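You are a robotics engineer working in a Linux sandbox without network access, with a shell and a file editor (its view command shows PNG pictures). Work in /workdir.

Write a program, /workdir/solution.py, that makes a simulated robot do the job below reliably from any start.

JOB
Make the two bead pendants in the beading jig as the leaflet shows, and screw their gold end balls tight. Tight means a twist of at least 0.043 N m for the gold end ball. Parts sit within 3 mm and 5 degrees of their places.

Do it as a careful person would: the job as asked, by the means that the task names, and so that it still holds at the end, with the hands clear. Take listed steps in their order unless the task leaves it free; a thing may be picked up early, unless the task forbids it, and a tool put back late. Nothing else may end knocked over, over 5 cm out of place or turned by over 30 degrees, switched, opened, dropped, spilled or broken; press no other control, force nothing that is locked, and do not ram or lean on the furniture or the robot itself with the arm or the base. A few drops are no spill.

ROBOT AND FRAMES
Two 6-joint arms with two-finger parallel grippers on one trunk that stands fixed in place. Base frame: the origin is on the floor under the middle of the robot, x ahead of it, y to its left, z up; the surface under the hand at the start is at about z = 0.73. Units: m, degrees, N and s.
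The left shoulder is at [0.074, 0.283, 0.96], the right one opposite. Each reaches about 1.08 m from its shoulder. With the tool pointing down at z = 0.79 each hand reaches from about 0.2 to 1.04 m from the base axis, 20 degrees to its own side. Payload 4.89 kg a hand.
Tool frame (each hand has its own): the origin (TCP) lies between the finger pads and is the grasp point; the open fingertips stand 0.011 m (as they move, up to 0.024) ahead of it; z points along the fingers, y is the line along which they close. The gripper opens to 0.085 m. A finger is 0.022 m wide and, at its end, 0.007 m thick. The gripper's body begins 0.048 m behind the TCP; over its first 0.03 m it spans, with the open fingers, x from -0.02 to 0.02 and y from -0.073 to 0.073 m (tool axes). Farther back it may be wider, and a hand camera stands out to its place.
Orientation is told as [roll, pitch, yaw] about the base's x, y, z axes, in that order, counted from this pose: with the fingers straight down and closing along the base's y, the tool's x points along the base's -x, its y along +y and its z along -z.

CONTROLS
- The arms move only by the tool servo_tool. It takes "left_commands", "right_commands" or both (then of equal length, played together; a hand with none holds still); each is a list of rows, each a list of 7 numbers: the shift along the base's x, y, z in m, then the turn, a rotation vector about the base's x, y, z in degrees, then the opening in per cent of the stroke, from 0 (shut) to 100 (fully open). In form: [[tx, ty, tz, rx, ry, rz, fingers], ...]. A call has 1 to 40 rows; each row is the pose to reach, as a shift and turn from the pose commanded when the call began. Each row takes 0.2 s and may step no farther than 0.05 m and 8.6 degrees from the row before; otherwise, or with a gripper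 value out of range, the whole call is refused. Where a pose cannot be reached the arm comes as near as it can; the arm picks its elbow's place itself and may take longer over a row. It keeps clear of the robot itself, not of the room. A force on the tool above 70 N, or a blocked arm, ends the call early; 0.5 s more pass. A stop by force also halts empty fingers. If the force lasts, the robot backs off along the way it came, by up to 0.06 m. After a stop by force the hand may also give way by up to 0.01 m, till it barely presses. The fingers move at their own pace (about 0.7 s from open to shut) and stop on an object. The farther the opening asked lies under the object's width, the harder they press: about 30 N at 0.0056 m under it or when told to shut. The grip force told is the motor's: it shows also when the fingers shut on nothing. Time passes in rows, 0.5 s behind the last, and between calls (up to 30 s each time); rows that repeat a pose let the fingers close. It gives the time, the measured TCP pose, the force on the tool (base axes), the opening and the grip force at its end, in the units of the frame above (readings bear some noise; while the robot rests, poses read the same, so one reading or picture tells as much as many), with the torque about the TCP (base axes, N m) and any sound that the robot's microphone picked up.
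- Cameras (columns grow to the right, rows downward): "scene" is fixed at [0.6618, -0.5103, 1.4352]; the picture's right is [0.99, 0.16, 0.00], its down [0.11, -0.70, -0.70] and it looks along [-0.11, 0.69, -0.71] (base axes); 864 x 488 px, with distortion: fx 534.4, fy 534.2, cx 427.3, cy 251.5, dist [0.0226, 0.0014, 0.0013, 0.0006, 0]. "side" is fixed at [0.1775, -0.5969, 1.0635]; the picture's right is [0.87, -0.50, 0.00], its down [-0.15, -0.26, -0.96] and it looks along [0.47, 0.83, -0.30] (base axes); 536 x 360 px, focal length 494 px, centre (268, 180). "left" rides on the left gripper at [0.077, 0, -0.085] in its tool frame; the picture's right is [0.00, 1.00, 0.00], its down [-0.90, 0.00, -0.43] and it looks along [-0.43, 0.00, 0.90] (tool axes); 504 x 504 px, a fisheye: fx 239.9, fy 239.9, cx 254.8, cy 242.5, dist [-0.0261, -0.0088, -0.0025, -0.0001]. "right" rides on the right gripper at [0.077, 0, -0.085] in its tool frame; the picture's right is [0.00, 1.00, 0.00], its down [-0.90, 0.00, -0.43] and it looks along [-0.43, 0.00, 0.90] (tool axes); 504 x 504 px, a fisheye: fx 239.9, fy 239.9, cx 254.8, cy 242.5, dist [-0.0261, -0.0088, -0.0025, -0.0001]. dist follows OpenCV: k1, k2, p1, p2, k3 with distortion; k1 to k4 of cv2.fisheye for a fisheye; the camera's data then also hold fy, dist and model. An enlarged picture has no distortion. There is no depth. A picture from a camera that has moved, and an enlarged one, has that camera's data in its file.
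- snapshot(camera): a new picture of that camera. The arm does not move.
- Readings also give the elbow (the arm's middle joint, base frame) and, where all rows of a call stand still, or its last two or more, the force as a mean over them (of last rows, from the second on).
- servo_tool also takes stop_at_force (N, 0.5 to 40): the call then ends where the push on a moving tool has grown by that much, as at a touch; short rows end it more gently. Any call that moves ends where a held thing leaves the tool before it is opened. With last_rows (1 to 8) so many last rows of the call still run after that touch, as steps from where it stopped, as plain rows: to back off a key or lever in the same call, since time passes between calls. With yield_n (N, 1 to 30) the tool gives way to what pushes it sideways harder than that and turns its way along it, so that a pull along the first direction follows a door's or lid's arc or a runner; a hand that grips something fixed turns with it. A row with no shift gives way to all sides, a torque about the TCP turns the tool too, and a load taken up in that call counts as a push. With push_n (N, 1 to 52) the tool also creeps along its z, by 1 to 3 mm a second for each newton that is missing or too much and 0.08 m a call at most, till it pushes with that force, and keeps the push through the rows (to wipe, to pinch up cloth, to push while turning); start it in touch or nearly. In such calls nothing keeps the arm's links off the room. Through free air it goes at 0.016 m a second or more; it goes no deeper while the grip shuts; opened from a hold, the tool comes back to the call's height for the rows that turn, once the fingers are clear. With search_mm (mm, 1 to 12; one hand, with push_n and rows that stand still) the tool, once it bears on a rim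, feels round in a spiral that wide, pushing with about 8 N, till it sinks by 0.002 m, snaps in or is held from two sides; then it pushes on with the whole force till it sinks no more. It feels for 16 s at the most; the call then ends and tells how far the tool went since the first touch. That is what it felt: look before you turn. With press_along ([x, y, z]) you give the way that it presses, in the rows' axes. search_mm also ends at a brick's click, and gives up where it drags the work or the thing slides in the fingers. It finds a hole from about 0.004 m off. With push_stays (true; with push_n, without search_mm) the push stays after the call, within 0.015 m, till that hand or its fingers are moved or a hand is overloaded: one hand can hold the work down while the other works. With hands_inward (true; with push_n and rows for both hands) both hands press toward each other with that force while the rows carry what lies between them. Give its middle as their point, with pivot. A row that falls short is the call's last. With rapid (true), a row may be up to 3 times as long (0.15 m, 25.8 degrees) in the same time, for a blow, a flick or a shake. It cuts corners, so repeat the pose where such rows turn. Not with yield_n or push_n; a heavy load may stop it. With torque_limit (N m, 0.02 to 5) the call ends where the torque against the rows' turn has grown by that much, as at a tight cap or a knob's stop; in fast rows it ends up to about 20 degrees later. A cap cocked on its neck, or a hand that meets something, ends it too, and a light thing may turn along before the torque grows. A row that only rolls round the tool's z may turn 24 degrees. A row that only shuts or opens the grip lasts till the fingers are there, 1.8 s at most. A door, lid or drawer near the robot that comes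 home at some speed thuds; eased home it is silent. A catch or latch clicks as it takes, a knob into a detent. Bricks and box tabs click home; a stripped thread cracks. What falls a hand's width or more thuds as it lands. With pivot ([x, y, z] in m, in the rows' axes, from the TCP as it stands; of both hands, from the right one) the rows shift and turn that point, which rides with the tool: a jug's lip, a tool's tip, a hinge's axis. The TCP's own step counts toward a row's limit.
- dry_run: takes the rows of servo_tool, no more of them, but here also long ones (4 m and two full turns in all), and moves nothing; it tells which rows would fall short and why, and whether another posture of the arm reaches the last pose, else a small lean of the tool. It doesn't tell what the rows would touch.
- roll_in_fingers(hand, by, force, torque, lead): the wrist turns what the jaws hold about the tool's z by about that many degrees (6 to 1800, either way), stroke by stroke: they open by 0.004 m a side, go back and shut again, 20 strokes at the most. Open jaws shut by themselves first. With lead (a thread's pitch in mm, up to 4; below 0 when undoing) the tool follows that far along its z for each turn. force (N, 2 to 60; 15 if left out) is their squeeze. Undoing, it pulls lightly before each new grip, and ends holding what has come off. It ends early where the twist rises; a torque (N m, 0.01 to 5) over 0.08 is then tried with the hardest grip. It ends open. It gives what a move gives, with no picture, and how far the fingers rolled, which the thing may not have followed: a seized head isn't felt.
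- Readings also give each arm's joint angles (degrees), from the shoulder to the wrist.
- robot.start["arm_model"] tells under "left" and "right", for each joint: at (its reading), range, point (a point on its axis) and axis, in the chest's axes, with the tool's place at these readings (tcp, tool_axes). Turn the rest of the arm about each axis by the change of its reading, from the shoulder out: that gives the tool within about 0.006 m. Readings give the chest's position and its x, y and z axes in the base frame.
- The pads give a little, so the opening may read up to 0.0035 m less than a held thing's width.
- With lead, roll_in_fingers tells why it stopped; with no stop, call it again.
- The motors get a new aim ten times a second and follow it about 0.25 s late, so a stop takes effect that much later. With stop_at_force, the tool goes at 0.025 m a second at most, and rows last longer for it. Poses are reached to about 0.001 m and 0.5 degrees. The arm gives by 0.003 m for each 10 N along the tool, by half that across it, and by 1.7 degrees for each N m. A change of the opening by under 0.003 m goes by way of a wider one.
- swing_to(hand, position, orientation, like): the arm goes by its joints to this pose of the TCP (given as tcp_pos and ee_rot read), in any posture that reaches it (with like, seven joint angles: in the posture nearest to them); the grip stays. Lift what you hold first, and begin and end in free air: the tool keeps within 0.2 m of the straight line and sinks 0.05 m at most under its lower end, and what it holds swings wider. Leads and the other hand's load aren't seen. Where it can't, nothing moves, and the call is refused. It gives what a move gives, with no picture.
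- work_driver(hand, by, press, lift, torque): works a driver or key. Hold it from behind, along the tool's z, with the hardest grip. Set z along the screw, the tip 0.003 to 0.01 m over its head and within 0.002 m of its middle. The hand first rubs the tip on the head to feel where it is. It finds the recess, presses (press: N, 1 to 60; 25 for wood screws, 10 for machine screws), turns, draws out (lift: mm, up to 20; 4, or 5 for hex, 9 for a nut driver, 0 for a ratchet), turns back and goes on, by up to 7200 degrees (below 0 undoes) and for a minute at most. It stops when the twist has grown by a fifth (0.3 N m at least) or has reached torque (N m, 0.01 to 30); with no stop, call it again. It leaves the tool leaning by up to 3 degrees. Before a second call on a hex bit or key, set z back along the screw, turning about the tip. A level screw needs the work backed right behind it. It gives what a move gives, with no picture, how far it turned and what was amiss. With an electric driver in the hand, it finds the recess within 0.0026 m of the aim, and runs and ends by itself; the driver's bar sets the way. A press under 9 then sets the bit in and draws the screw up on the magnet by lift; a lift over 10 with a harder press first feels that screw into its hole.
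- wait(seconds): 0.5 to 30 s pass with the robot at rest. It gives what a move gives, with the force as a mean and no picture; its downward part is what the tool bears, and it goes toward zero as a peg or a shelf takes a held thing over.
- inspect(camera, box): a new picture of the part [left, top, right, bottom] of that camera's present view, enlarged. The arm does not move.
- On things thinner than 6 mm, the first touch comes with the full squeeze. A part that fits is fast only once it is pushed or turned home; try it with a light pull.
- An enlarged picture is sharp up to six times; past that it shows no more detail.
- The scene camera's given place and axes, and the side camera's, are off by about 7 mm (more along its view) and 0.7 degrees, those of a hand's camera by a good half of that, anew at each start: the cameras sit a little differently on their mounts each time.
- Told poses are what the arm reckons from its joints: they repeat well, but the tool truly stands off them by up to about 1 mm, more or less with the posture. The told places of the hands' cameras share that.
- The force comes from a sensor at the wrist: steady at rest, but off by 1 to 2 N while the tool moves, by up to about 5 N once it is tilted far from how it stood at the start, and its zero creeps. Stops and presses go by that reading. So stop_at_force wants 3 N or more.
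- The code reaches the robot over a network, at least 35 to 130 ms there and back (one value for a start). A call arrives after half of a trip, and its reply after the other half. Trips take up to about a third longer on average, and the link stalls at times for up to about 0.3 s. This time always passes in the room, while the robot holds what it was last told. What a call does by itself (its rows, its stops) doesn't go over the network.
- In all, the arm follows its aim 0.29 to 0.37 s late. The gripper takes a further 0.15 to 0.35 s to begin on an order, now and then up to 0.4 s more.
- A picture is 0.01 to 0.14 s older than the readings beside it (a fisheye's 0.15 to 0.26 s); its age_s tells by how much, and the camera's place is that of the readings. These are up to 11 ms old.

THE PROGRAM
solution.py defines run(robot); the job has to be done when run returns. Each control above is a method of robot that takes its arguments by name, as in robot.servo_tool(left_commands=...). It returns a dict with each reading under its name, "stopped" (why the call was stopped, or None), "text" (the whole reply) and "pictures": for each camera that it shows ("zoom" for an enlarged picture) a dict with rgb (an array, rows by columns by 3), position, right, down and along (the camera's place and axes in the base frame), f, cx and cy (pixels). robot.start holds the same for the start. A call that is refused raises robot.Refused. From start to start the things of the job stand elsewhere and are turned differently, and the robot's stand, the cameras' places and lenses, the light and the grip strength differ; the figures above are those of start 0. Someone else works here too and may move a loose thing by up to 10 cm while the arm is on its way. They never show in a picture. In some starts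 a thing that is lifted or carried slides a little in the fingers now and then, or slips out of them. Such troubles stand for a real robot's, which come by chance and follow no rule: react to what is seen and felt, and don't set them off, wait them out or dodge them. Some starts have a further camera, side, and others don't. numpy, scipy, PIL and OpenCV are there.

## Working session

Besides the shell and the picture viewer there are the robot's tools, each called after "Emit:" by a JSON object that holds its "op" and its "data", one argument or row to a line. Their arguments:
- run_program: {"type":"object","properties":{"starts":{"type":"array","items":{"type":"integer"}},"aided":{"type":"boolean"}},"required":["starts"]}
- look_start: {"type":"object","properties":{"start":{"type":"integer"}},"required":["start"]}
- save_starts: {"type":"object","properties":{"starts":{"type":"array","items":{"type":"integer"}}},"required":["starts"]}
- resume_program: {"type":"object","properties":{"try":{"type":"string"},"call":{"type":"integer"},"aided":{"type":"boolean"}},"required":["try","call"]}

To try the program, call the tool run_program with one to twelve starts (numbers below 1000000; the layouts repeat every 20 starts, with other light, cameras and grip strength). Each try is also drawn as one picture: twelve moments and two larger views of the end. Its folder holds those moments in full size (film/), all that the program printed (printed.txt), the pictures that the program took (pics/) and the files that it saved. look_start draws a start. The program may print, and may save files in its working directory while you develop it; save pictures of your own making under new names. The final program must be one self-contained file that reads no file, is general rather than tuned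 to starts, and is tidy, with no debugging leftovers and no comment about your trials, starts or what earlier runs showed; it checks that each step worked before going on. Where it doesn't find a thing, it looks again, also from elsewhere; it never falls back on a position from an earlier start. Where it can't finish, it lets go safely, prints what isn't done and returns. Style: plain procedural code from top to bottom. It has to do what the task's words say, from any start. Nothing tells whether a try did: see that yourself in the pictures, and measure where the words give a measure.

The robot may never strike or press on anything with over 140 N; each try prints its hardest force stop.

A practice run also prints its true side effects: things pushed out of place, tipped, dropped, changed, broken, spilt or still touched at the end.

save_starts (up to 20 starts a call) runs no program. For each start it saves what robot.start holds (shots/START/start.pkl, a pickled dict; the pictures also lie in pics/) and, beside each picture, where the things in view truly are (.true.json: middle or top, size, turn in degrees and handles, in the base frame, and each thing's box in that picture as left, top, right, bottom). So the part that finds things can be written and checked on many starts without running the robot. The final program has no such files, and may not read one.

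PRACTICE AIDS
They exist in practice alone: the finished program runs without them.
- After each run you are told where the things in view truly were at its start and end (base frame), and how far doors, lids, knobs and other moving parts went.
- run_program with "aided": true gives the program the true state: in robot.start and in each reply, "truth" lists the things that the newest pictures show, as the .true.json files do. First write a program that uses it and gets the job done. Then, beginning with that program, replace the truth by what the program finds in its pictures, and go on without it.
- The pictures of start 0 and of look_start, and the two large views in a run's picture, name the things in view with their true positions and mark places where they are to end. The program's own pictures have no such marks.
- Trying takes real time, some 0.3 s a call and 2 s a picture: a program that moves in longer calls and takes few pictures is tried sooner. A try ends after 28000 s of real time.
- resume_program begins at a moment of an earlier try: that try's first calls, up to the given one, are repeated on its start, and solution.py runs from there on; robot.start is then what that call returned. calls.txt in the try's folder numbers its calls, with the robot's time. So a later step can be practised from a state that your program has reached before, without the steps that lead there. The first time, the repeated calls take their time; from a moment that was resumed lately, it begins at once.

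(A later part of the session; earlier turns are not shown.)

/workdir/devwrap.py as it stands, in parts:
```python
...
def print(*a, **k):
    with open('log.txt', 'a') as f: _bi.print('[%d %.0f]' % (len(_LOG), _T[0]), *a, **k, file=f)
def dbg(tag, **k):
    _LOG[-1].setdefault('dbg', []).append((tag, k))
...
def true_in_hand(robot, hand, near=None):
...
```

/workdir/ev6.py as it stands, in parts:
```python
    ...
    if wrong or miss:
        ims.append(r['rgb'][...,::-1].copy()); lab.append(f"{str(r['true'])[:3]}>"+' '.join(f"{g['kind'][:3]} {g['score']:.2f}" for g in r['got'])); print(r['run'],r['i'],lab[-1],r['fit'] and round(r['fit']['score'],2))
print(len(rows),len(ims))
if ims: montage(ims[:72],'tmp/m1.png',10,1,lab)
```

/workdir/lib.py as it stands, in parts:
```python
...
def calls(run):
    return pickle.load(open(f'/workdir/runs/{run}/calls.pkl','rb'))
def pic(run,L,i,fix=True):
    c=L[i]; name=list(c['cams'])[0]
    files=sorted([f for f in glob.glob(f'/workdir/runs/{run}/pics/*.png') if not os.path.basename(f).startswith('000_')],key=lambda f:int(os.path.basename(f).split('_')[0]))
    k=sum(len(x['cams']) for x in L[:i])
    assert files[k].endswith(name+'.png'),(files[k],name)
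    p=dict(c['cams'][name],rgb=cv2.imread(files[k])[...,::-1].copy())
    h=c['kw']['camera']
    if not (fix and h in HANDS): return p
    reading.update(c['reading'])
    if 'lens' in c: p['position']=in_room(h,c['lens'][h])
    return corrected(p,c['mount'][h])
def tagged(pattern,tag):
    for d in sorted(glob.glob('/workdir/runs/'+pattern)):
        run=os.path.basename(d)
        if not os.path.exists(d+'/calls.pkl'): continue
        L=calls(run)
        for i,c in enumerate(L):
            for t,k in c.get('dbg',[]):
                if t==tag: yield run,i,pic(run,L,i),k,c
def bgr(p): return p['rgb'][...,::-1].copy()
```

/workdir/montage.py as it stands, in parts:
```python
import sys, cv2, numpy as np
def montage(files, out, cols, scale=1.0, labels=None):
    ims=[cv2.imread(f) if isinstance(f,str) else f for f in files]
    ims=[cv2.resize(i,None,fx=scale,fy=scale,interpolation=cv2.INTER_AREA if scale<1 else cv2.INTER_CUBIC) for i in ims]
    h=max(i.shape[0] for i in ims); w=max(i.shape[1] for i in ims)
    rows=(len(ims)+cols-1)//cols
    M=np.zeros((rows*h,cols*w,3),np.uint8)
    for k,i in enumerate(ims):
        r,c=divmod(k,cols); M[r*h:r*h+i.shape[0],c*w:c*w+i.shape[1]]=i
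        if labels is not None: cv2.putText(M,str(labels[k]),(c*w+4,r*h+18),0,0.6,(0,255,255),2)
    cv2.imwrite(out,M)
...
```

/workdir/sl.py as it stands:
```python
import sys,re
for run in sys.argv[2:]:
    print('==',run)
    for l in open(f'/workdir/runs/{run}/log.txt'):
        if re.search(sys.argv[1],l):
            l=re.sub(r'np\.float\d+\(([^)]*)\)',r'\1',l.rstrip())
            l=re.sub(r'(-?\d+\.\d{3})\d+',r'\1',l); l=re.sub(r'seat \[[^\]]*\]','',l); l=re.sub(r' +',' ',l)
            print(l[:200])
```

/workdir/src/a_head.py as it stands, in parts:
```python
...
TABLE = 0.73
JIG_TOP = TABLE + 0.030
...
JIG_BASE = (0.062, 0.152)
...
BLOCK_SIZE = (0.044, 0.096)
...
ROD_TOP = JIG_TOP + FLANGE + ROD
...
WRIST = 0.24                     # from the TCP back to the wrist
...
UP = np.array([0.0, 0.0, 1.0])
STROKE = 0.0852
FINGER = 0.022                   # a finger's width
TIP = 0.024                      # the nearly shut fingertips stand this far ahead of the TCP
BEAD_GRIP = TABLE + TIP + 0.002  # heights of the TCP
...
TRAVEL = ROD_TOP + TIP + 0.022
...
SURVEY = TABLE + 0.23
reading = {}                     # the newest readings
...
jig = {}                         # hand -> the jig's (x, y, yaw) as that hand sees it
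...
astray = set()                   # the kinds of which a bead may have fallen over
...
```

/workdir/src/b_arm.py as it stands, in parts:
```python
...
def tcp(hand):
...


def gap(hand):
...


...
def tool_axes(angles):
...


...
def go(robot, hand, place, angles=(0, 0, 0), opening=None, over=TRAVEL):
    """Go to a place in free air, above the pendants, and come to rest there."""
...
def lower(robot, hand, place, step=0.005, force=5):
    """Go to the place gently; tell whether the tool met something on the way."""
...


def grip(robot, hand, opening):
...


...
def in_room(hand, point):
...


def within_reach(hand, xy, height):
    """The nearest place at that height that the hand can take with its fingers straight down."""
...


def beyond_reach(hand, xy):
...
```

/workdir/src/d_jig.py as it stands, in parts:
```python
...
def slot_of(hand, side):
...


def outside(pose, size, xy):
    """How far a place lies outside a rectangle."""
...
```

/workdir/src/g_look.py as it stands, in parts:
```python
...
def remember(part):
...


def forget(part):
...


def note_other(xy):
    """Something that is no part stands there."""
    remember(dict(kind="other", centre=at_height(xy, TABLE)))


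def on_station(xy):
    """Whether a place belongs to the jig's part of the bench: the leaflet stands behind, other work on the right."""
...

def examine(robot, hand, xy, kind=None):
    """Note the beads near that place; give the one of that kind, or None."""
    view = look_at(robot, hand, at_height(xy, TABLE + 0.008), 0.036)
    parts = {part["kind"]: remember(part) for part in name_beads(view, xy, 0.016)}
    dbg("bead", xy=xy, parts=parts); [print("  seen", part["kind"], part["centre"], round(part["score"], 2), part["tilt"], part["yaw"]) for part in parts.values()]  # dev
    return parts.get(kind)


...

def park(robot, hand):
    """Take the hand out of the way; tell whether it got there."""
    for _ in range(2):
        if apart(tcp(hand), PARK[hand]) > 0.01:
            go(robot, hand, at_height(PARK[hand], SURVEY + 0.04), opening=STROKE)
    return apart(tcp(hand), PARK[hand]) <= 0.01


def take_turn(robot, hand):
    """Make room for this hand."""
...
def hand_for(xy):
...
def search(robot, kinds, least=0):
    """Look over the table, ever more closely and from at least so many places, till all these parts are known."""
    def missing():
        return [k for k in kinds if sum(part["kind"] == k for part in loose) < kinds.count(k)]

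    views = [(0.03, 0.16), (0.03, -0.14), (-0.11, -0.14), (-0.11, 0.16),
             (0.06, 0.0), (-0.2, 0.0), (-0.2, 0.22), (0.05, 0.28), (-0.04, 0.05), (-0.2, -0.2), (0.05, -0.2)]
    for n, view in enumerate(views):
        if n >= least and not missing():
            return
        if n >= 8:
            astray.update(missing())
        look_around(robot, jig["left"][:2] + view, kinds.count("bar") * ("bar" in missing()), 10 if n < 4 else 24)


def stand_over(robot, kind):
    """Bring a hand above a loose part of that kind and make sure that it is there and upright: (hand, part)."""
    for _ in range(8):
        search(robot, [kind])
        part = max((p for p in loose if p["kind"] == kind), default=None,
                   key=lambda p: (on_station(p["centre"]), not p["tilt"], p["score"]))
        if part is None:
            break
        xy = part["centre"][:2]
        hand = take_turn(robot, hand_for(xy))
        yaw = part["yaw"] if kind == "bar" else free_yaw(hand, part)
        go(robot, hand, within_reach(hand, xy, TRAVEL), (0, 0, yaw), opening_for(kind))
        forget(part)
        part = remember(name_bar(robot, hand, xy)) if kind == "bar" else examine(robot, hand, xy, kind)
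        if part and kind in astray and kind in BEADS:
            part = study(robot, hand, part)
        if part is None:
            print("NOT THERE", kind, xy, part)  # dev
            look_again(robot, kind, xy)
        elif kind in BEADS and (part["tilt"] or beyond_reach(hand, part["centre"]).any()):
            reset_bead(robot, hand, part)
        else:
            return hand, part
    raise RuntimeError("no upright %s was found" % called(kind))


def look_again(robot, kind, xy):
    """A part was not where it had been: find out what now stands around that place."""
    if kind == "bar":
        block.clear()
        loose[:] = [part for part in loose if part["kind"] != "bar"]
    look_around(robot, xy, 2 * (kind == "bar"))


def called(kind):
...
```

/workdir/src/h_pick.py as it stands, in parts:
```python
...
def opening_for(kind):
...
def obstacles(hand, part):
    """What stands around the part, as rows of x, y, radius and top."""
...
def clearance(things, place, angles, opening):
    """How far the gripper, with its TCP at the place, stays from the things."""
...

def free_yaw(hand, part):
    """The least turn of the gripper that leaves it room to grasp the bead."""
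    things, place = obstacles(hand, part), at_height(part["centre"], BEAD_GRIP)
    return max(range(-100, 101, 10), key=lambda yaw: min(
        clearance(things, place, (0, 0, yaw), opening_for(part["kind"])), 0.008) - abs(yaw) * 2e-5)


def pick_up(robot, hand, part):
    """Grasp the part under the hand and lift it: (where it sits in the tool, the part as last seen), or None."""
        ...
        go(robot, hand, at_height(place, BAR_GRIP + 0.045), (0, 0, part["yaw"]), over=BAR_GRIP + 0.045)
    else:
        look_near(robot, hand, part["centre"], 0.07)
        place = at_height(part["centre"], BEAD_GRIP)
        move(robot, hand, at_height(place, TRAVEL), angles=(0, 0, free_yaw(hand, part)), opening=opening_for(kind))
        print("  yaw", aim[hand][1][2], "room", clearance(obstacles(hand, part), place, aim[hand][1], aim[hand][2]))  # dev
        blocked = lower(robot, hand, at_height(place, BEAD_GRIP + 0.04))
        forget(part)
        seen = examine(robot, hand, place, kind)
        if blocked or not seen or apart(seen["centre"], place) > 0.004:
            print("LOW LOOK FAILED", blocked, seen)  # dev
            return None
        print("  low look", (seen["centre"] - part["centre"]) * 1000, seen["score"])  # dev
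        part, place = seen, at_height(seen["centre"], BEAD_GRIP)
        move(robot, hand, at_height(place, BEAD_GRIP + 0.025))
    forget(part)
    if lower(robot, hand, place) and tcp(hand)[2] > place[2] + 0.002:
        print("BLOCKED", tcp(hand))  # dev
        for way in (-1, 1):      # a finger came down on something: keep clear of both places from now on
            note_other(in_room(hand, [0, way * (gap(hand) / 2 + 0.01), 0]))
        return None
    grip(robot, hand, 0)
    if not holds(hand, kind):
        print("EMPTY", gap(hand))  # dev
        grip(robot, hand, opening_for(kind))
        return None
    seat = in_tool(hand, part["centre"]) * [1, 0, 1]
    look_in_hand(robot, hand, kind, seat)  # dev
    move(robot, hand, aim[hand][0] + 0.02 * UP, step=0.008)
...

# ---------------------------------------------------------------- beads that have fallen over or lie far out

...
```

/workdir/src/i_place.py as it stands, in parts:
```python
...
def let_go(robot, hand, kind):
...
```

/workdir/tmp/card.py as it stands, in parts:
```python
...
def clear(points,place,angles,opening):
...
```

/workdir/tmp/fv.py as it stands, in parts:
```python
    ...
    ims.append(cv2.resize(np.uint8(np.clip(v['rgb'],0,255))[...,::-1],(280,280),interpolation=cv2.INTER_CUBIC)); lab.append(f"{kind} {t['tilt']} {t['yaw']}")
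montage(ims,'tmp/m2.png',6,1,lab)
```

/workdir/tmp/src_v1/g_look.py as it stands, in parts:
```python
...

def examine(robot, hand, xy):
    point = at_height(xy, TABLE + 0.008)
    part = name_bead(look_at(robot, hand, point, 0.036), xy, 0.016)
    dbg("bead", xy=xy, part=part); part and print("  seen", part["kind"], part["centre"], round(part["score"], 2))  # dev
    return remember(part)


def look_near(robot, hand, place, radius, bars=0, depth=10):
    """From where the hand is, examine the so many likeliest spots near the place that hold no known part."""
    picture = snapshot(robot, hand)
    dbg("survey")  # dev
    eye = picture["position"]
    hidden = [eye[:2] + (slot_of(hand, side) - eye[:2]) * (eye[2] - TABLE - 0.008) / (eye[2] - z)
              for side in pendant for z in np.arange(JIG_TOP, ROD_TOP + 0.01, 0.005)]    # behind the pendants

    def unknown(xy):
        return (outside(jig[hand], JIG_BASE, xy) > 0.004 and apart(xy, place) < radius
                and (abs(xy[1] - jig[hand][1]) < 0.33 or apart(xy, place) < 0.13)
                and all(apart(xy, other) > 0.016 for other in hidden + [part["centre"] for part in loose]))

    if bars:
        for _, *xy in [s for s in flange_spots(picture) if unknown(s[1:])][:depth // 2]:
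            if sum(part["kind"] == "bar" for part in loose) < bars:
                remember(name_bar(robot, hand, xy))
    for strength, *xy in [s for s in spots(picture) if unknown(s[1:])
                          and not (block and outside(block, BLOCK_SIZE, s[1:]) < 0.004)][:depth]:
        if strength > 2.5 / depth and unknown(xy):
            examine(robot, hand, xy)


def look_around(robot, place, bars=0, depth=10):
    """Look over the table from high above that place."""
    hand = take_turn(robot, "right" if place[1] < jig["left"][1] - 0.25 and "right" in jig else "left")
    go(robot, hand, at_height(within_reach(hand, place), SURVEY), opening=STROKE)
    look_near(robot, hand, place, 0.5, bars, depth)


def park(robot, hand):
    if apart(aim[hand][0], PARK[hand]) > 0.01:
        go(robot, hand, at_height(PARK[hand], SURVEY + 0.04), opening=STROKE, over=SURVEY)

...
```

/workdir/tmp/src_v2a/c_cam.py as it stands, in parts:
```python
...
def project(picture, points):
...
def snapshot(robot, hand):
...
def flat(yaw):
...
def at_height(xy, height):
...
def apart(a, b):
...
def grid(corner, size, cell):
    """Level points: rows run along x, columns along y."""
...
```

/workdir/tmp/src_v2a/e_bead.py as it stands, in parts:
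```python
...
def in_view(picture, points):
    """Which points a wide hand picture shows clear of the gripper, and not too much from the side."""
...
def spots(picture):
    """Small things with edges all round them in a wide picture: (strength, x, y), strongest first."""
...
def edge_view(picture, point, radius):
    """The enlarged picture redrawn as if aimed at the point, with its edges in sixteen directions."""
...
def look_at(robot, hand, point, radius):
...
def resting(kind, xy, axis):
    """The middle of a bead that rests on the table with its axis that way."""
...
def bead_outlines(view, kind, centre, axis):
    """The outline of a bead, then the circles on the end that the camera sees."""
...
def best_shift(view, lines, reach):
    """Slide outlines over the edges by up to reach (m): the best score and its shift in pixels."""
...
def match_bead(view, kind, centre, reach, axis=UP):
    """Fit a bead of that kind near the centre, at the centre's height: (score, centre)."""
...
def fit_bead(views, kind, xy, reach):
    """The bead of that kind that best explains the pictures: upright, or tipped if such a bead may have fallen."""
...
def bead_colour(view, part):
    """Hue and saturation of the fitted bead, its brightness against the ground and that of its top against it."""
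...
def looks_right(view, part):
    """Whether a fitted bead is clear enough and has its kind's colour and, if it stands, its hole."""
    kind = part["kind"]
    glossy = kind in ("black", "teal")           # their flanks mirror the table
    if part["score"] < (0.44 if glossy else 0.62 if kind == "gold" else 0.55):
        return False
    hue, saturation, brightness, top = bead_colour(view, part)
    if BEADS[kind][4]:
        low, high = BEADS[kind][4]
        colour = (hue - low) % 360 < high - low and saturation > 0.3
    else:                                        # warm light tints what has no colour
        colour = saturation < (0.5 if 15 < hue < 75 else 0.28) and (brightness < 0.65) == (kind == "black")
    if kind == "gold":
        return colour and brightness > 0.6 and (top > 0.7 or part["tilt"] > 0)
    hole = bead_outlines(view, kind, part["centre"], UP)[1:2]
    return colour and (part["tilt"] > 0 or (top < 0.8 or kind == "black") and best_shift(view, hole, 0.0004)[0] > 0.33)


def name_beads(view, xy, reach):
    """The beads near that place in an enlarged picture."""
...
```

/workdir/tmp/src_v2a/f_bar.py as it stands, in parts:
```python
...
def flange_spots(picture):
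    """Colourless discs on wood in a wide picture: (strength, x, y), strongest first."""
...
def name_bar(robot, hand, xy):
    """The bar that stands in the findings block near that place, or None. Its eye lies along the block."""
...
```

```bash
cd /workdir && nproc && cat > ev7.py <<'E'
from lib import *
import sys,functools
from multiprocessing import Pool
cv2.setNumThreads(1)
truth=functools.cache(truth)
def work(a):
    run,i,p,xy,T=a
    point=at_height(xy,TABLE+0.008)
    t=min(T,key=lambda t:apart(t['centre'],xy),default=None); true=t['name'].split()[0] if t and apart(t['centre'],xy)<0.017 else None
    if not true: return None
    v=edge_view(p,point,0.036)
    astray.clear(); astray.add(true)
    got=name_beads(v,xy,0.016); fit=fit_bead([v],true,xy,0.016)
    hole=bead_outlines(v,true,fit['centre'],UP)[1:2]
    return dict(run=run,i=i,true=true,t=t,got=got,T=T,h=p['position'][2]-TABLE,fit=fit,col=bead_colour(v,fit),hole=best_shift(v,hole,0.0004)[0] if hole else 0,rgb=cv2.resize(np.uint8(v['rgb']),(200,200),interpolation=cv2.INTER_AREA))
jobs=[]
for pat in sys.argv[1:]:
  for run,i,p,k,c in tagged(pat,'bead'):
    T=[t for t in c['reply'].get('truth') or [] if t['name'][-4:] in('bead','ball') and t['centre'][2]<0.745]
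    jobs.append((run,i,p,np.array(k['xy'][:2]),T))
with Pool() as P: rows=[r for r in P.map(work,jobs,4) if r]
pickle.dump(rows,open('tmp/ev7.pkl','wb'))
np.set_printoptions(precision=2)
ims=[];lab=[];seen={}
for r in rows:
    wrong=[g for g in r['got'] if not any(t['name'].startswith(g['kind']) and apart(t['centre'],g['centre'])<0.004 for t in r['T']) and g['kind'] not in('green','purple')]
    miss=r['true'] not in [g['kind'] for g in r['got']]
    tl=min(r['t']['tilt'],180-r['t']['tilt']) if r['true']!='gold' else r['t']['tilt']
    bad=not miss and abs(r['fit']['tilt']-tl)>20
    if wrong or miss or bad:
        key=(r['run'],r['true'],tuple(np.round(r['t']['centre'],2)),round(r['h'],2))
        seen[key]=seen.get(key,0)+1
        if seen[key]>1: continue
        ims.append(r['rgb'][...,::-1].copy()); lab.append(f"{len(ims)-1} {r['true'][:3]}>"+' '.join(f"{g['kind'][:3]}" for g in r['got']))
        print(r['run'][-2:],r['i'],lab[-1],'h %.2f'%r['h'],'true tilt',r['t']['tilt'],'fit %.2f tilt %d err %.1f'%(r['fit']['score'],r['fit']['tilt'],1000*apart(r['fit']['centre'],r['t']['centre'])),'hsv/top',np.array(r['col']),'hole %.2f'%r['hole'])
print(len(rows),len(ims))
if ims: montage(ims[:48],'tmp/m1.png',8,1,lab)
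E
time python3 ev7.py '023_*' '020_*'
```

```text
2
60 45 0 gre>gre h 0.31 true tilt 0 fit 0.94 tilt 90 err 0.8 hsv/top [105.77   0.58   1.11   0.64] hole 0.58
60 298 1 ora> h 0.15 true tilt 0 fit 0.49 tilt 48 err 0.7 hsv/top [38.65  0.26  1.2   0.94] hole 0.15
61 44 2 gre>gre h 0.32 true tilt 0 fit 0.93 tilt 90 err 0.3 hsv/top [105.88   0.58   1.11   0.62] hole 0.46
61 134 3 sil> h 0.32 true tilt 90 fit 0.47 tilt 90 err 0.6 hsv/top [33.83  0.23  1.11  0.92] hole 0.11
61 212 4 bla>sil h 0.32 true tilt 180 fit 0.68 tilt 0 err 0.7 hsv/top [353.01   0.04   0.8    0.33] hole 0.66
61 628 5 cre>cre h 0.32 true tilt 133 fit 0.80 tilt 90 err 0.9 hsv/top [40.8   0.27  1.46  0.62] hole 0.23
61 731 6 red>red h 0.32 true tilt 49 fit 0.75 tilt 90 err 0.2 hsv/top [2.23 0.74 1.19 0.78] hole 0.16
61 948 7 blu>blu h 0.32 true tilt 90 fit 0.69 tilt 48 err 2.2 hsv/top [231.65   0.65   1.05   1.13] hole 0.11
61 1008 8 bla> h 0.24 true tilt 180 fit 0.61 tilt 0 err 0.9 hsv/top [354.05   0.04   0.99   0.25] hole 0.50
61 1037 9 sil> h 0.24 true tilt 90 fit 0.47 tilt 90 err 1.5 hsv/top [31.21  0.25  0.96  0.76] hole 0.14
62 42 10 gre>gre h 0.32 true tilt 0 fit 0.92 tilt 90 err 0.5 hsv/top [110.87   0.57   1.12   0.64] hole 0.55
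62 192 11 bla> h 0.24 true tilt 180 fit 0.64 tilt 0 err 1.2 hsv/top [205.86   0.08   0.83   0.33] hole 0.53
62 328 12 ora>ora h 0.32 true tilt 46 fit 0.83 tilt 90 err 0.6 hsv/top [23.93  0.81  1.54  0.67] hole 0.38
62 609 13 sil> h 0.24 true tilt 90 fit 0.55 tilt 90 err 0.9 hsv/top [50.28  0.13  1.48  0.92] hole 0.09
63 43 14 gre>gre h 0.31 true tilt 0 fit 0.85 tilt 90 err 1.1 hsv/top [103.74   0.6    1.08   0.62] hole 0.70
63 183 15 bla>sil h 0.31 true tilt 180 fit 0.67 tilt 0 err 1.1 hsv/top [34.72  0.14  0.7   0.39] hole 0.62
54 42 16 gre>gre h 0.32 true tilt 0 fit 0.95 tilt 90 err 0.5 hsv/top [110.89   0.54   1.09   0.66] hole 0.52
54 1110 17 cre>cre h 0.32 true tilt 47 fit 0.70 tilt 90 err 0.5 hsv/top [52.65  0.18  1.36  1.  ] hole 0.02
54 1117 18 cre>cre h 0.24 true tilt 47 fit 0.62 tilt 90 err 0.5 hsv/top [58.08  0.01  1.33  0.99] hole 0.00
54 1178 19 red>red h 0.32 true tilt 49 fit 0.63 tilt 90 err 1.5 hsv/top [0.97 0.68 1.16 0.85] hole 0.15
54 1182 20 red>red h 0.24 true tilt 49 fit 0.67 tilt 90 err 1.0 hsv/top [0.93 0.69 1.21 0.82] hole 0.08
55 43 21 gre>gre h 0.32 true tilt 0 fit 0.95 tilt 90 err 0.5 hsv/top [107.71   0.55   1.14   0.69] hole 0.53
55 260 22 bla>bla h 0.32 true tilt 0 fit 0.52 tilt 48 err 3.5 hsv/top [34.47  0.08  0.61  0.33] hole 0.49
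55 513 23 ora>ora h 0.32 true tilt 134 fit 0.85 tilt 90 err 0.4 hsv/top [23.08  0.82  1.79  0.86] hole 0.05
55 518 24 ora>ora h 0.24 true tilt 134 fit 0.81 tilt 90 err 0.5 hsv/top [23.72  0.82  1.67  0.64] hole 0.10
477 25
real	1m49.925s
user	3m0.009s
sys	0m7.082s
```

View /workdir/tmp/m1.png

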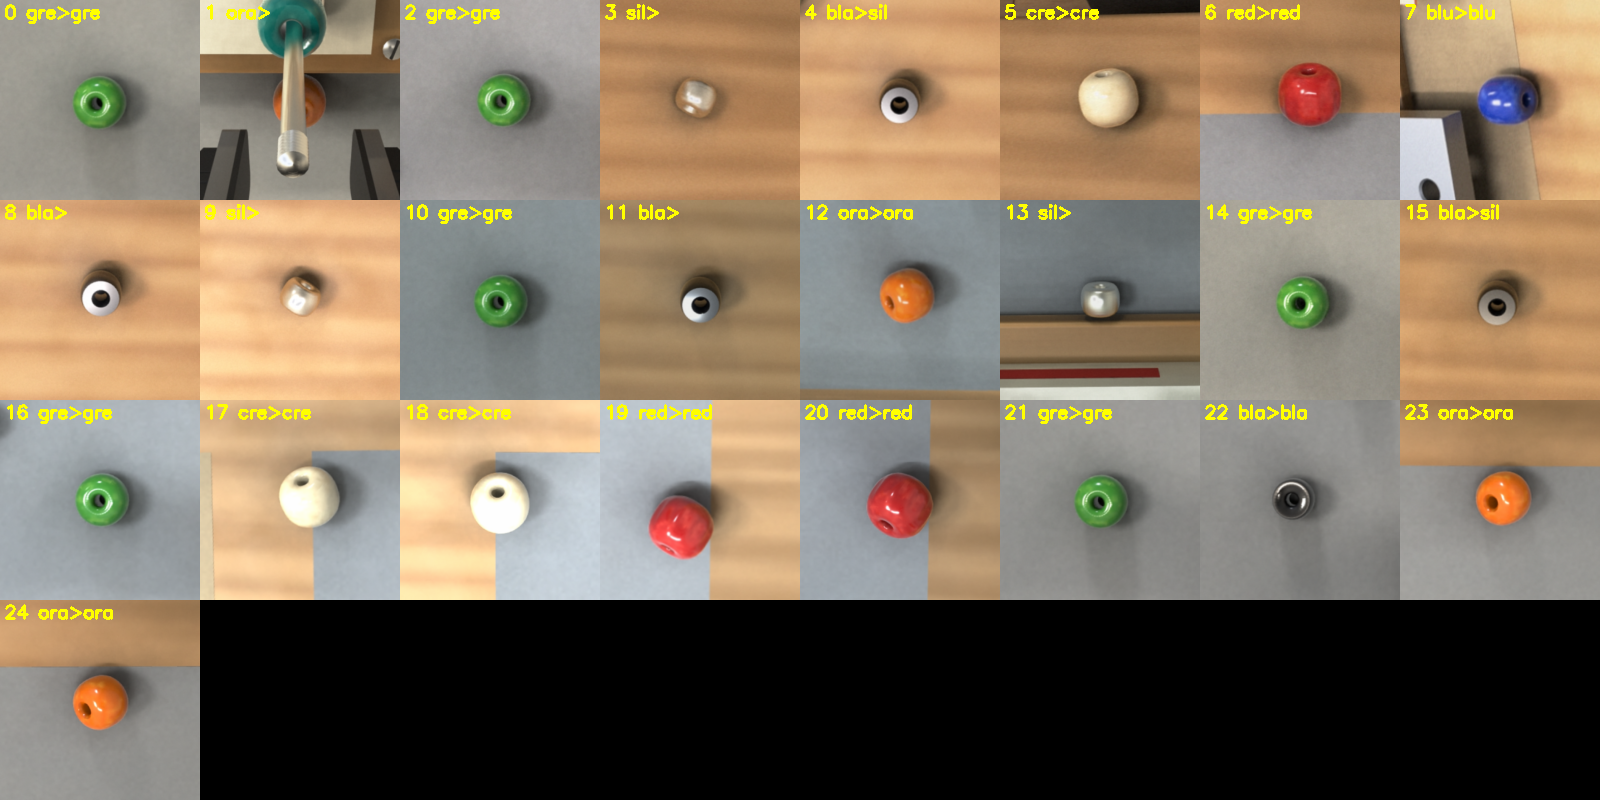

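```bash
cd /workdir && cat > tmp/blk.py <<'E'
from lib import *
import sys
ims=[];lab=[];seen=set()
for pat in ['023_*','020_*','022_*','017_*','016_*']:
  for d in sorted(glob.glob('runs/'+pat)):
    run=d[5:]; L=calls(run)
    for i,c in enumerate(L):
      for tag,k in c.get('dbg',[]):
        if tag not in('bead','study'): continue
        xy=k['xy'][:2] if tag=='bead' else k['part']['centre'][:2]
        T=[t for t in c['reply'].get('truth') or [] if t['name'].startswith('black') and t['centre'][2]<0.745 and apart(t['centre'],xy)<0.017]
        if not T: continue
        t=T[0]; cam=list(c['cams'].values())[0]
        if t['tilt']==0 and (cam['position'][2]>1.0 or cam['position'][2]<0.9 or tag=='study'): continue
        key=(run,tuple(np.round(t['centre'],2)),tuple(np.round(cam['position'],2)))
        if key in seen or t['tilt']==90: continue
        seen.add(key)
        p=pic(run,L,i); v=edge_view(p,np.array(t['centre']),0.018)
        ims.append(cv2.resize(np.uint8(v['rgb'])[...,::-1],(150,150))); lab.append('%d %.2f %.2f'%(t['tilt'],*t['centre'][:2]))
montage(ims[:60],'tmp/m2.png',10,1,lab)
E
python3 tmp/blk.py
```

```text
(no output)
```

View /workdir/tmp/m2.png

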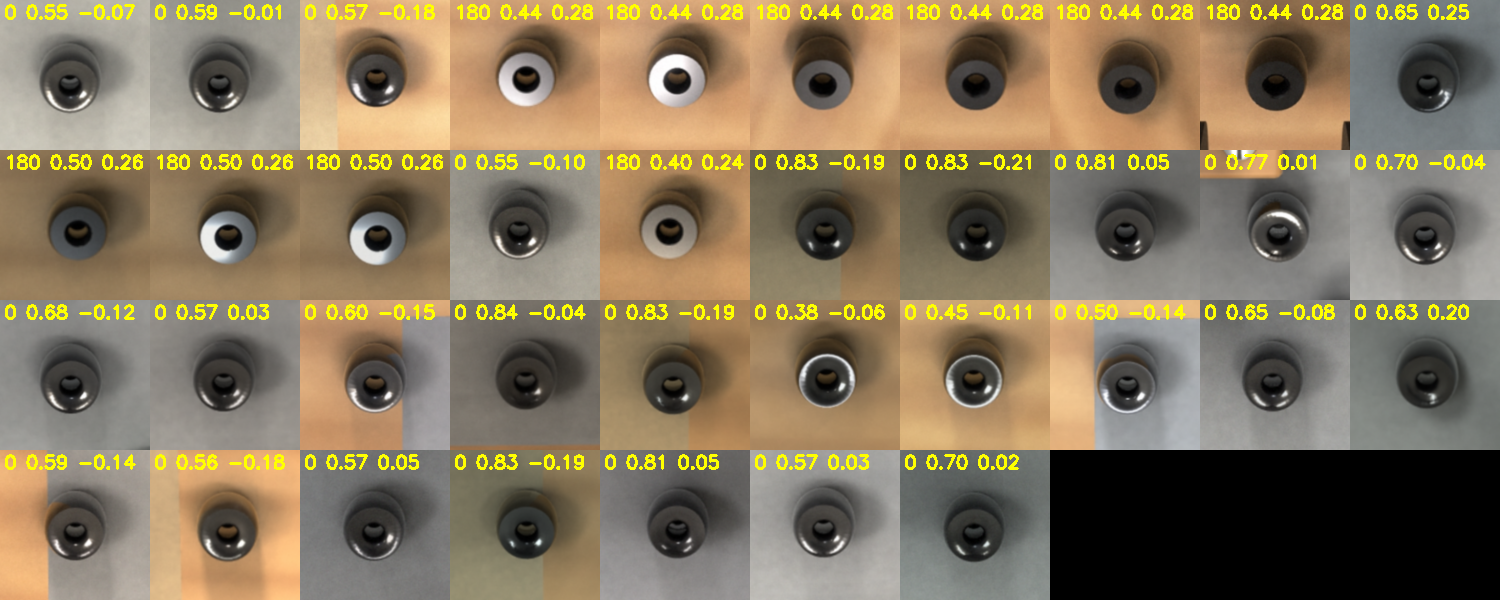

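```bash
cd /workdir && cat > tmp/or.py <<'E'
from lib import *
run='023_start60'; L=calls(run)
jig['left']=jig['right']=np.array([0.638,0.096,0])
b=np.array([0.681,0.134,0.738]); ims=[];lab=[]
for i in range(270,493):
    if any(t=='survey' for t,k in L[i].get('dbg',[])):
        p=pic(run,L,i); S=spots(p); eye=p['position']
        hidden = [eye[:2] + (slot_of('left', side) - eye[:2]) * (eye[2] - TABLE - 0.008) / (eye[2] - z) for side in ('left','right') for z in np.arange(JIG_TOP, ROD_TOP + 0.01, 0.005)]
        near=[(n,round(s[0],2),round(apart(s[1:],b)*1000),round(1000*outside(jig['left'],JIG_BASE,s[1:]))) for n,s in enumerate(S) if apart(s[1:],b)<0.02]
        print(i,eye,bool(in_view(p,b)),round(1000*min(apart(b,h) for h in hidden)),near)
        u,v=project(p,b).astype(int); ims.append(cv2.resize(cv2.getRectSubPix(bgr(p),(60,60),(float(u),float(v))),(240,240),interpolation=cv2.INTER_CUBIC)); lab.append(i)
montage(ims,'tmp/m2.png',6,1,lab)
E
python3 tmp/or.py
```

```text
282 [0.5634 0.0579 1.0435] True 29 [(0, 0.7, 3, 14)]
295 [0.6433 0.0244 0.9646] True 45 [(1, 0.68, 3, 15)]
300 [0.6067 0.1328 1.0443] True 27 [(1, 0.66, 3, 14)]
315 [0.644  0.0239 0.9645] True 45 [(0, 0.71, 2, 14)]
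320 [0.6054 0.1323 1.0433] True 27 [(3, 0.61, 3, 14)]
327 [0.5924 0.2549 1.0435] True 41 [(0, 0.65, 2, 13)]
335 [ 0.592  -0.0457  1.0431] True 29 [(0, 0.7, 3, 15)]
341 [ 0.4526 -0.0454  1.0435] False 28 []
345 [0.4522 0.2543 1.0433] False 25 []
349 [0.6229 0.0942 1.0437] True 39 [(4, 0.59, 2, 14)]
375 [0.3626 0.0948 1.0439] False 4 []
393 [0.3621 0.3142 1.0437] False 26 []
407 [0.6129 0.3741 1.0433] True 46 [(1, 0.62, 3, 13)]
433 [0.5224 0.1444 1.0436] True 7 [(0, 0.68, 2, 14)]
456 [ 0.3623 -0.1054  1.0442] False 27 []
469 [ 0.6126 -0.1049  1.0436] True 31 [(0, 0.66, 4, 16)]
```

View /workdir/tmp/m2.png

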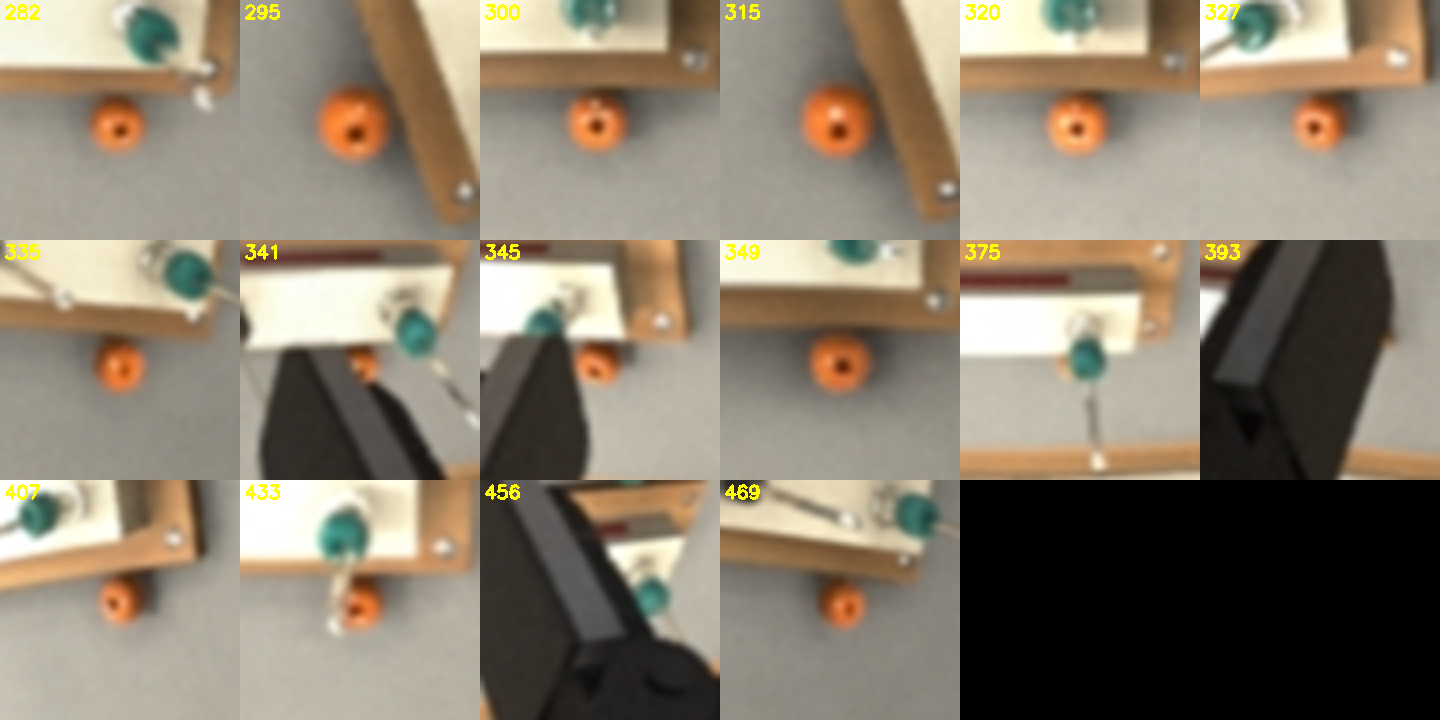

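```bash
cd /workdir && python3 sl.py '^\[(29[5-9]|3[0-9][0-9]) .*(seen|yaw)' 023_start60 | cut -c1-120; python3 sl.py '^\[1[0-2][0-9][0-9] .*(seen|NOT)' 023_start60 | cut -c1-120 | tail -12
```

```text
== 023_start60
[295 393] study {'kind': 'orange', 'centre': array([0.681, 0.133, 0.738 ]), 'axis': array([0., 0., 1.]), 'tilt': 0, 'yaw
[295 393] studied {'kind': 'orange', 'centre': array([0.681, 0.133, 0.738 ]), 'axis': array([0., 0., 1.]), 'tilt': 0, 'y
[297 397] yaw 0.0 room 0.000
[302 404] seen orange [0.681 0.133 0.738 ] 0.81 0 0
[309 410] seen orange [0.681 0.133 0.738 ] 0.79 0 0
[315 422] study {'kind': 'orange', 'centre': array([0.681, 0.133, 0.738 ]), 'axis': array([0., 0., 1.]), 'tilt': 0, 'yaw
[315 422] studied {'kind': 'orange', 'centre': array([0.681, 0.133, 0.738 ]), 'axis': array([0., 0., 1.]), 'tilt': 0, 'y
[317 426] yaw 0.0 room 4.976e-06
[319 430] seen black [0.672 0.142 0.737] 0.46 90 -90
== 023_start60
[1001 1391] seen gold [ 0.425 -0.064 0.737 ] 0.97 0 0
[1004 1395] seen gold [ 0.426 -0.064 0.737 ] 0.96 0 0
[1014 1414] seen gold [ 0.426 -0.064 0.737 ] 0.92 0 0
[1059 1458] seen cream [0.797 0.101 0.740] 0.57 90 -90
```

```bash
cd /workdir && grep -h " room " runs/01[4-7]_*/log.txt runs/022_*/log.txt | grep -v RESET | awk '{print $6}' | sort -g | head -12 | tr '\n' ' '; python3 - <<'E'
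def sub(f,a,b,n=1):
    s=open('src/'+f).read(); assert s.count(a)==1,(f,a,s.count(a)); open('src/'+f,'w').write(s.replace(a,b))
sub('e_bead.py','''    glossy = kind in ("black", "teal")           # their flanks mirror the table
''','''    glossy = kind in ("black", "teal") or kind == "silver" and part["tilt"]      # their flanks mirror the table
''')
s=open('src/g_look.py').read()
a=s.index('def examine('); b=s.index('def park(')
s=s[:a]+'''def examine(robot, hand, xy):
    """Note the beads near that place, and give them by their kinds."""
    view = look_at(robot, hand, at_height(xy, TABLE + 0.008), 0.036)
    parts = {part["kind"]: remember(part) for part in name_beads(view, xy, 0.016)
             if outside(jig[hand], JIG_BASE, part["centre"]) > 0.002}
    dbg("bead", xy=xy, parts=parts); [print("  seen", part["kind"], part["centre"], round(part["score"], 2), part["tilt"], part["yaw"]) for part in parts.values()]  # dev
    return parts


def look_near(robot, hand, place, radius, bars=0, thorough=False):
    """From where the hand is, examine the likeliest spots near the place; if thorough, also faint and known ones."""
    picture = snapshot(robot, hand)
    dbg("survey")  # dev
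    eye, depth, found = picture["position"], 24 if thorough else 10, []
    hidden = [eye[:2] + (slot_of(hand, side) - eye[:2]) * (eye[2] - TABLE - 0.008) / (eye[2] - z)
              for side in pendant for z in np.arange(JIG_TOP, ROD_TOP + 0.01, 0.005)]    # behind the pendants

    def unknown(xy):
        return (outside(jig[hand], JIG_BASE, xy) > 0.002 and apart(xy, place) < radius
                and (on_station(xy) or apart(xy, place) < 0.13)
                and all(apart(xy, other) > 0.016 for other in hidden + [p["centre"] for p in loose if not thorough]))

    if bars:
        for _, *xy in [s for s in flange_spots(picture) if unknown(s[1:])][:depth // 2]:
            if sum(part["kind"] == "bar" for part in loose) < bars:
                remember(name_bar(robot, hand, xy))
    for strength, *xy in [s for s in spots(picture) if unknown(s[1:])
                          and not (block and outside(block, BLOCK_SIZE, s[1:]) < 0.002)][:depth]:
        if strength > 1.5 / depth and unknown(xy):
            found += examine(robot, hand, xy).values()
    return found


def look_around(robot, place, bars=0, thorough=False):
    """Look over the table from high above that place."""
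    hand = take_turn(robot, "right" if place[1] < jig["left"][1] - 0.25 and "right" in jig else "left")
    above = within_reach(hand, (min(place[0], jig[hand][0] + 0.06), place[1]), SURVEY)
    go(robot, hand, above, opening=STROKE)
    for part in look_near(robot, hand, place, 0.5, bars, thorough):
        if part["tilt"]:         # a print on the leaflet can pass for a fallen bead, but not from two places
            centre = part["centre"]
            go(robot, hand, within_reach(hand, above + [0, np.copysign(0.09, centre[1] - above[1]), 0], SURVEY))
            _, again = match_bead(look_at(robot, hand, centre, 0.036), part["kind"], centre, 0.016, part["axis"])
            print("  second view", part["kind"], centre, round(_, 2), round(apart(again, centre) * 1000, 1), true_in_hand(robot, hand, centre))  # dev
            if apart(again, centre) > 0.003:
                forget(part)


'''+s[b:]
a=s.index('    views = [(0.03, 0.16)'); b=s.index('def look_again(')
s=s[:a]+'''    views = [(0.03, 0.16), (0.03, -0.14), (-0.11, -0.14), (-0.11, 0.16), (0.06, 0.0), (-0.26, 0.0),
             (0.03, 0.28), (0.05, -0.22), (-0.24, 0.24), (-0.24, -0.22)]
    for n, view in enumerate(2 * views):
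        if n >= least and not missing():
            return
        if n >= 8:
            astray.update(missing())
        look_around(robot, jig["left"][:2] + view, kinds.count("bar") * ("bar" in missing()), thorough=n >= 4)


def stand_over(robot, kind):
    """Bring a hand above a loose part of that kind and make sure that it stands there, free to grasp: (hand, part)."""
    for attempt in range(10):
        search(robot, [kind])
        part = max((p for p in loose if p["kind"] == kind), default=None,
                   key=lambda p: (on_station(p["centre"]), not p["tilt"], p["score"]))
        if part is None:
            break
        if part["tilt"] or attempt > 1:
            astray.add(kind)
        xy = part["centre"][:2]
        hand = take_turn(robot, hand_for(xy))
        yaw = part["yaw"] if kind == "bar" else free_yaw(hand, part)
        go(robot, hand, within_reach(hand, xy, TRAVEL), (0, 0, yaw), opening_for(kind))
        forget(part)
        if kind == "bar":
            part = remember(name_bar(robot, hand, xy))
        else:
            part = study(robot, hand, kind, xy) if kind in astray else examine(robot, hand, xy).get(kind)
        if part is None:
            print("NOT THERE", kind, xy, part)  # dev
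            look_again(robot, kind, xy)
        elif kind != "bar" and awkward(hand, part):
            reset_bead(robot, hand, part)
        else:
            astray.clear()
            return hand, part
    raise RuntimeError("no %s was found that could be picked up" % called(kind))


'''+s[b:]
open('src/g_look.py','w').write(s)
sub('h_pick.py','seen = examine(robot, hand, place, kind)','seen = examine(robot, hand, place).get(kind)')
sub('h_pick.py','''        for way in (-1, 1):      # a finger came down on something: keep clear of both places from now on
            note_other(in_room(hand, [0, way * (gap(hand) / 2 + 0.01), 0]))
''','''        note_bump(hand)
''')
sub('h_pick.py','''def free_yaw(hand, part):
    """The least turn of the gripper that leaves it room to grasp the bead."""
    things, place = obstacles(hand, part), at_height(part["centre"], BEAD_GRIP)
    return max(range(-100, 101, 10), key=lambda yaw: min(
        clearance(things, place, (0, 0, yaw), opening_for(part["kind"])), 0.008) - abs(yaw) * 2e-5)
''','''def room_at(hand, part, yaw):
    return clearance(obstacles(hand, part), at_height(part["centre"], BEAD_GRIP), (0, 0, yaw), opening_for(part["kind"]))


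def free_yaw(hand, part):
    """The least turn of the gripper that leaves it room to grasp the bead."""
    return max(range(-100, 101, 10), key=lambda yaw: min(room_at(hand, part, yaw), 0.012) - abs(yaw) * 2e-5)


def note_bump(hand):
    """A finger has come down on something: keep clear of both their places from now on."""
    for way in (-1, 1):
        remember(dict(kind="other", centre=in_room(hand, [0, way * (gap(hand) / 2 + 0.01), TIP])))
''')
sub('g_look.py','''def note_other(xy):
    """Something that is no part stands there."""
    remember(dict(kind="other", centre=at_height(xy, TABLE)))


''','')
s=open('src/h_pick.py').read()
s=s[:s.index('# ---------------------------------------------------------------- beads that')]+'''# ---------------------------------------------------------------- beads that lie awkwardly

def study(robot, hand, kind, xy):
    """Look from three sides for a bead that may have fallen over, to tell how it lies; None if it isn't there."""
    views = []
    for yaw in (-60, 0, 60):
        go(robot, hand, within_reach(hand, xy - flat(yaw) @ [0.04, 0], TRAVEL), (0, 0, yaw), STROKE)
        views.append(look_at(robot, hand, at_height(xy, TABLE + 0.008), 0.036))
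        dbg("study", kind=kind, xy=xy)  # dev
    part = fit_bead(views, kind, xy, 0.012)
    print("  study", part["kind"], part["centre"], part["tilt"], part["yaw"], round(part["score"], 2), [bool(looks_right(view, part)) for view in views], true_in_hand(robot, hand, part["centre"]))  # dev
    return remember(part) if any(looks_right(view, part) for view in views) else None


def awkward(hand, part):
    """Whether a bead has fallen over, lies too far out or too close to something for the usual grasp."""
    least = 0.010 if part["kind"] in astray else 0.002
    return part["tilt"] or beyond_reach(hand, part["centre"]).any() or room_at(hand, part, free_yaw(hand, part)) < least


def resetting_angles(hand, part):
    """Pairs of tool angles to grasp the bead with and to set it down with, the best first."""
    out, heading = beyond_reach(hand, part["centre"]), (part["yaw"] + 180) % 360 - 180
    if out.any():                # lean out toward it, so that the wrist stays behind
        lean = np.degrees(np.arcsin(min(np.linalg.norm(out) / WRIST, 0.6)))
        return [[(0, -lean, np.degrees(np.arctan2(out[1], out[0])))] * 2]
    tip_up = [(0, -15, heading), (0, min(part["tilt"] - 15, 55), 0)]
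    turn_round = [[(0, 0, yaw), (0, 0, np.clip((yaw - heading + 180) % 360 - 180, -120, 120))]
                  for yaw in sorted(range(-100, 101, 10), key=abs)]
    return [tip_up] * bool(part["tilt"] and abs(heading) <= 100) + turn_round


def under_seat(angles, seat):
    """How far the fingertips' lowest corner lies under that point of the tool."""
    return max((tool_axes(angles) @ np.subtract(seat, [x, 0, TIP]))[2] for x in (-FINGER / 2, FINGER / 2))


def reset_bead(robot, hand, part):
    """Move a bead to a free place in front of the jig, and stand it up there if it can be grasped across its axis."""
    kind, centre = part["kind"], part["centre"]
    things, opening = obstacles(hand, part), opening_for(kind)

    def room(point, angles, seat):
        return clearance(things, point - tool_axes(angles) @ seat, angles, opening)

    def lowest(angles, aside):   # the seat at which the fingertips just clear the table
        return np.array([aside, 0, TIP - (centre[2] - TABLE - 0.001 - under_seat(angles, [aside, 0, TIP]))])

    plans = [(grasp, release, lowest(grasp, aside)) for grasp, release in resetting_angles(hand, part)
             for aside in (0, -0.003, 0.003, -0.006, 0.006)]
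    grasp, release, seat = max(plans, key=lambda plan: min(room(centre, plan[0], plan[2]), 0.002))
    height = max(TABLE + under_seat(release, seat), resting(kind, centre, UP)[2]) + 0.0015
    free = max(at_height(grid(jig[hand][:2] - [0.24, 0.2], (0.07, 0.41), 0.02), height).reshape(-1, 3),
               key=lambda point: min(room(point, release, seat), 0.04) - 0.01 * apart(point, centre))
    print("RESET", kind, centre, part["tilt"], part["yaw"], round(part["score"], 2), np.array(grasp[1:]), np.array(release[1:]), seat, free, "room %.3f %.3f" % (room(centre, grasp, seat), room(free, release, seat)), true_in_hand(robot, hand, centre))  # dev
    for point, angles in [(centre, grasp), (free, release)]:
        place = point - tool_axes(angles) @ seat
        go(robot, hand, at_height(place, TRAVEL), angles, opening if point is centre else None)
        if not lower(robot, hand, place + 0.01 * UP):
            lower(robot, hand, place, 0.002, 4)
        print("  tip", (tcp(hand) - place) * 1000, reading[hand + "_ee_rot"], gap(hand))  # dev
        if point is centre and tcp(hand)[2] > place[2] + 0.003:
            note_bump(hand)
            break
        grip(robot, hand, 0)
        if gap(hand) < 0.006:
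            break
    let_go(robot, hand, kind)
    part["centre"] = point
'''
open('src/h_pick.py','w').write(s)
sub('i_place.py','''    for _ in range(8):
        hand, part = stand_over(robot, kind)
        held = pick_up(robot, hand, part)
        if held is None:
''','''    for attempt in range(8):
        hand, part = stand_over(robot, kind)
        held = pick_up(robot, hand, part)
        if held is None:
            if attempt:
                astray.add(kind)
''')
E
sed -n '/^def reset_bead/,$p' src/h_pick.py | tail -5; ./build.sh tmp/z_drop.py
```

```text
-0.0091 -0.0091 0.0019201788926758723 0.0027288139198935572 0.004723310276934744 0.00705844926658666 0.007405596741434826 0.007813895917557816 0.007842106681528523 0.008088531659642812 0.008134869090429375 0.008352560164072124         grip(robot, hand, 0)
        if gap(hand) < 0.006:
            break
    let_go(robot, hand, kind)
    part["centre"] = point
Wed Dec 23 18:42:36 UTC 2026
```

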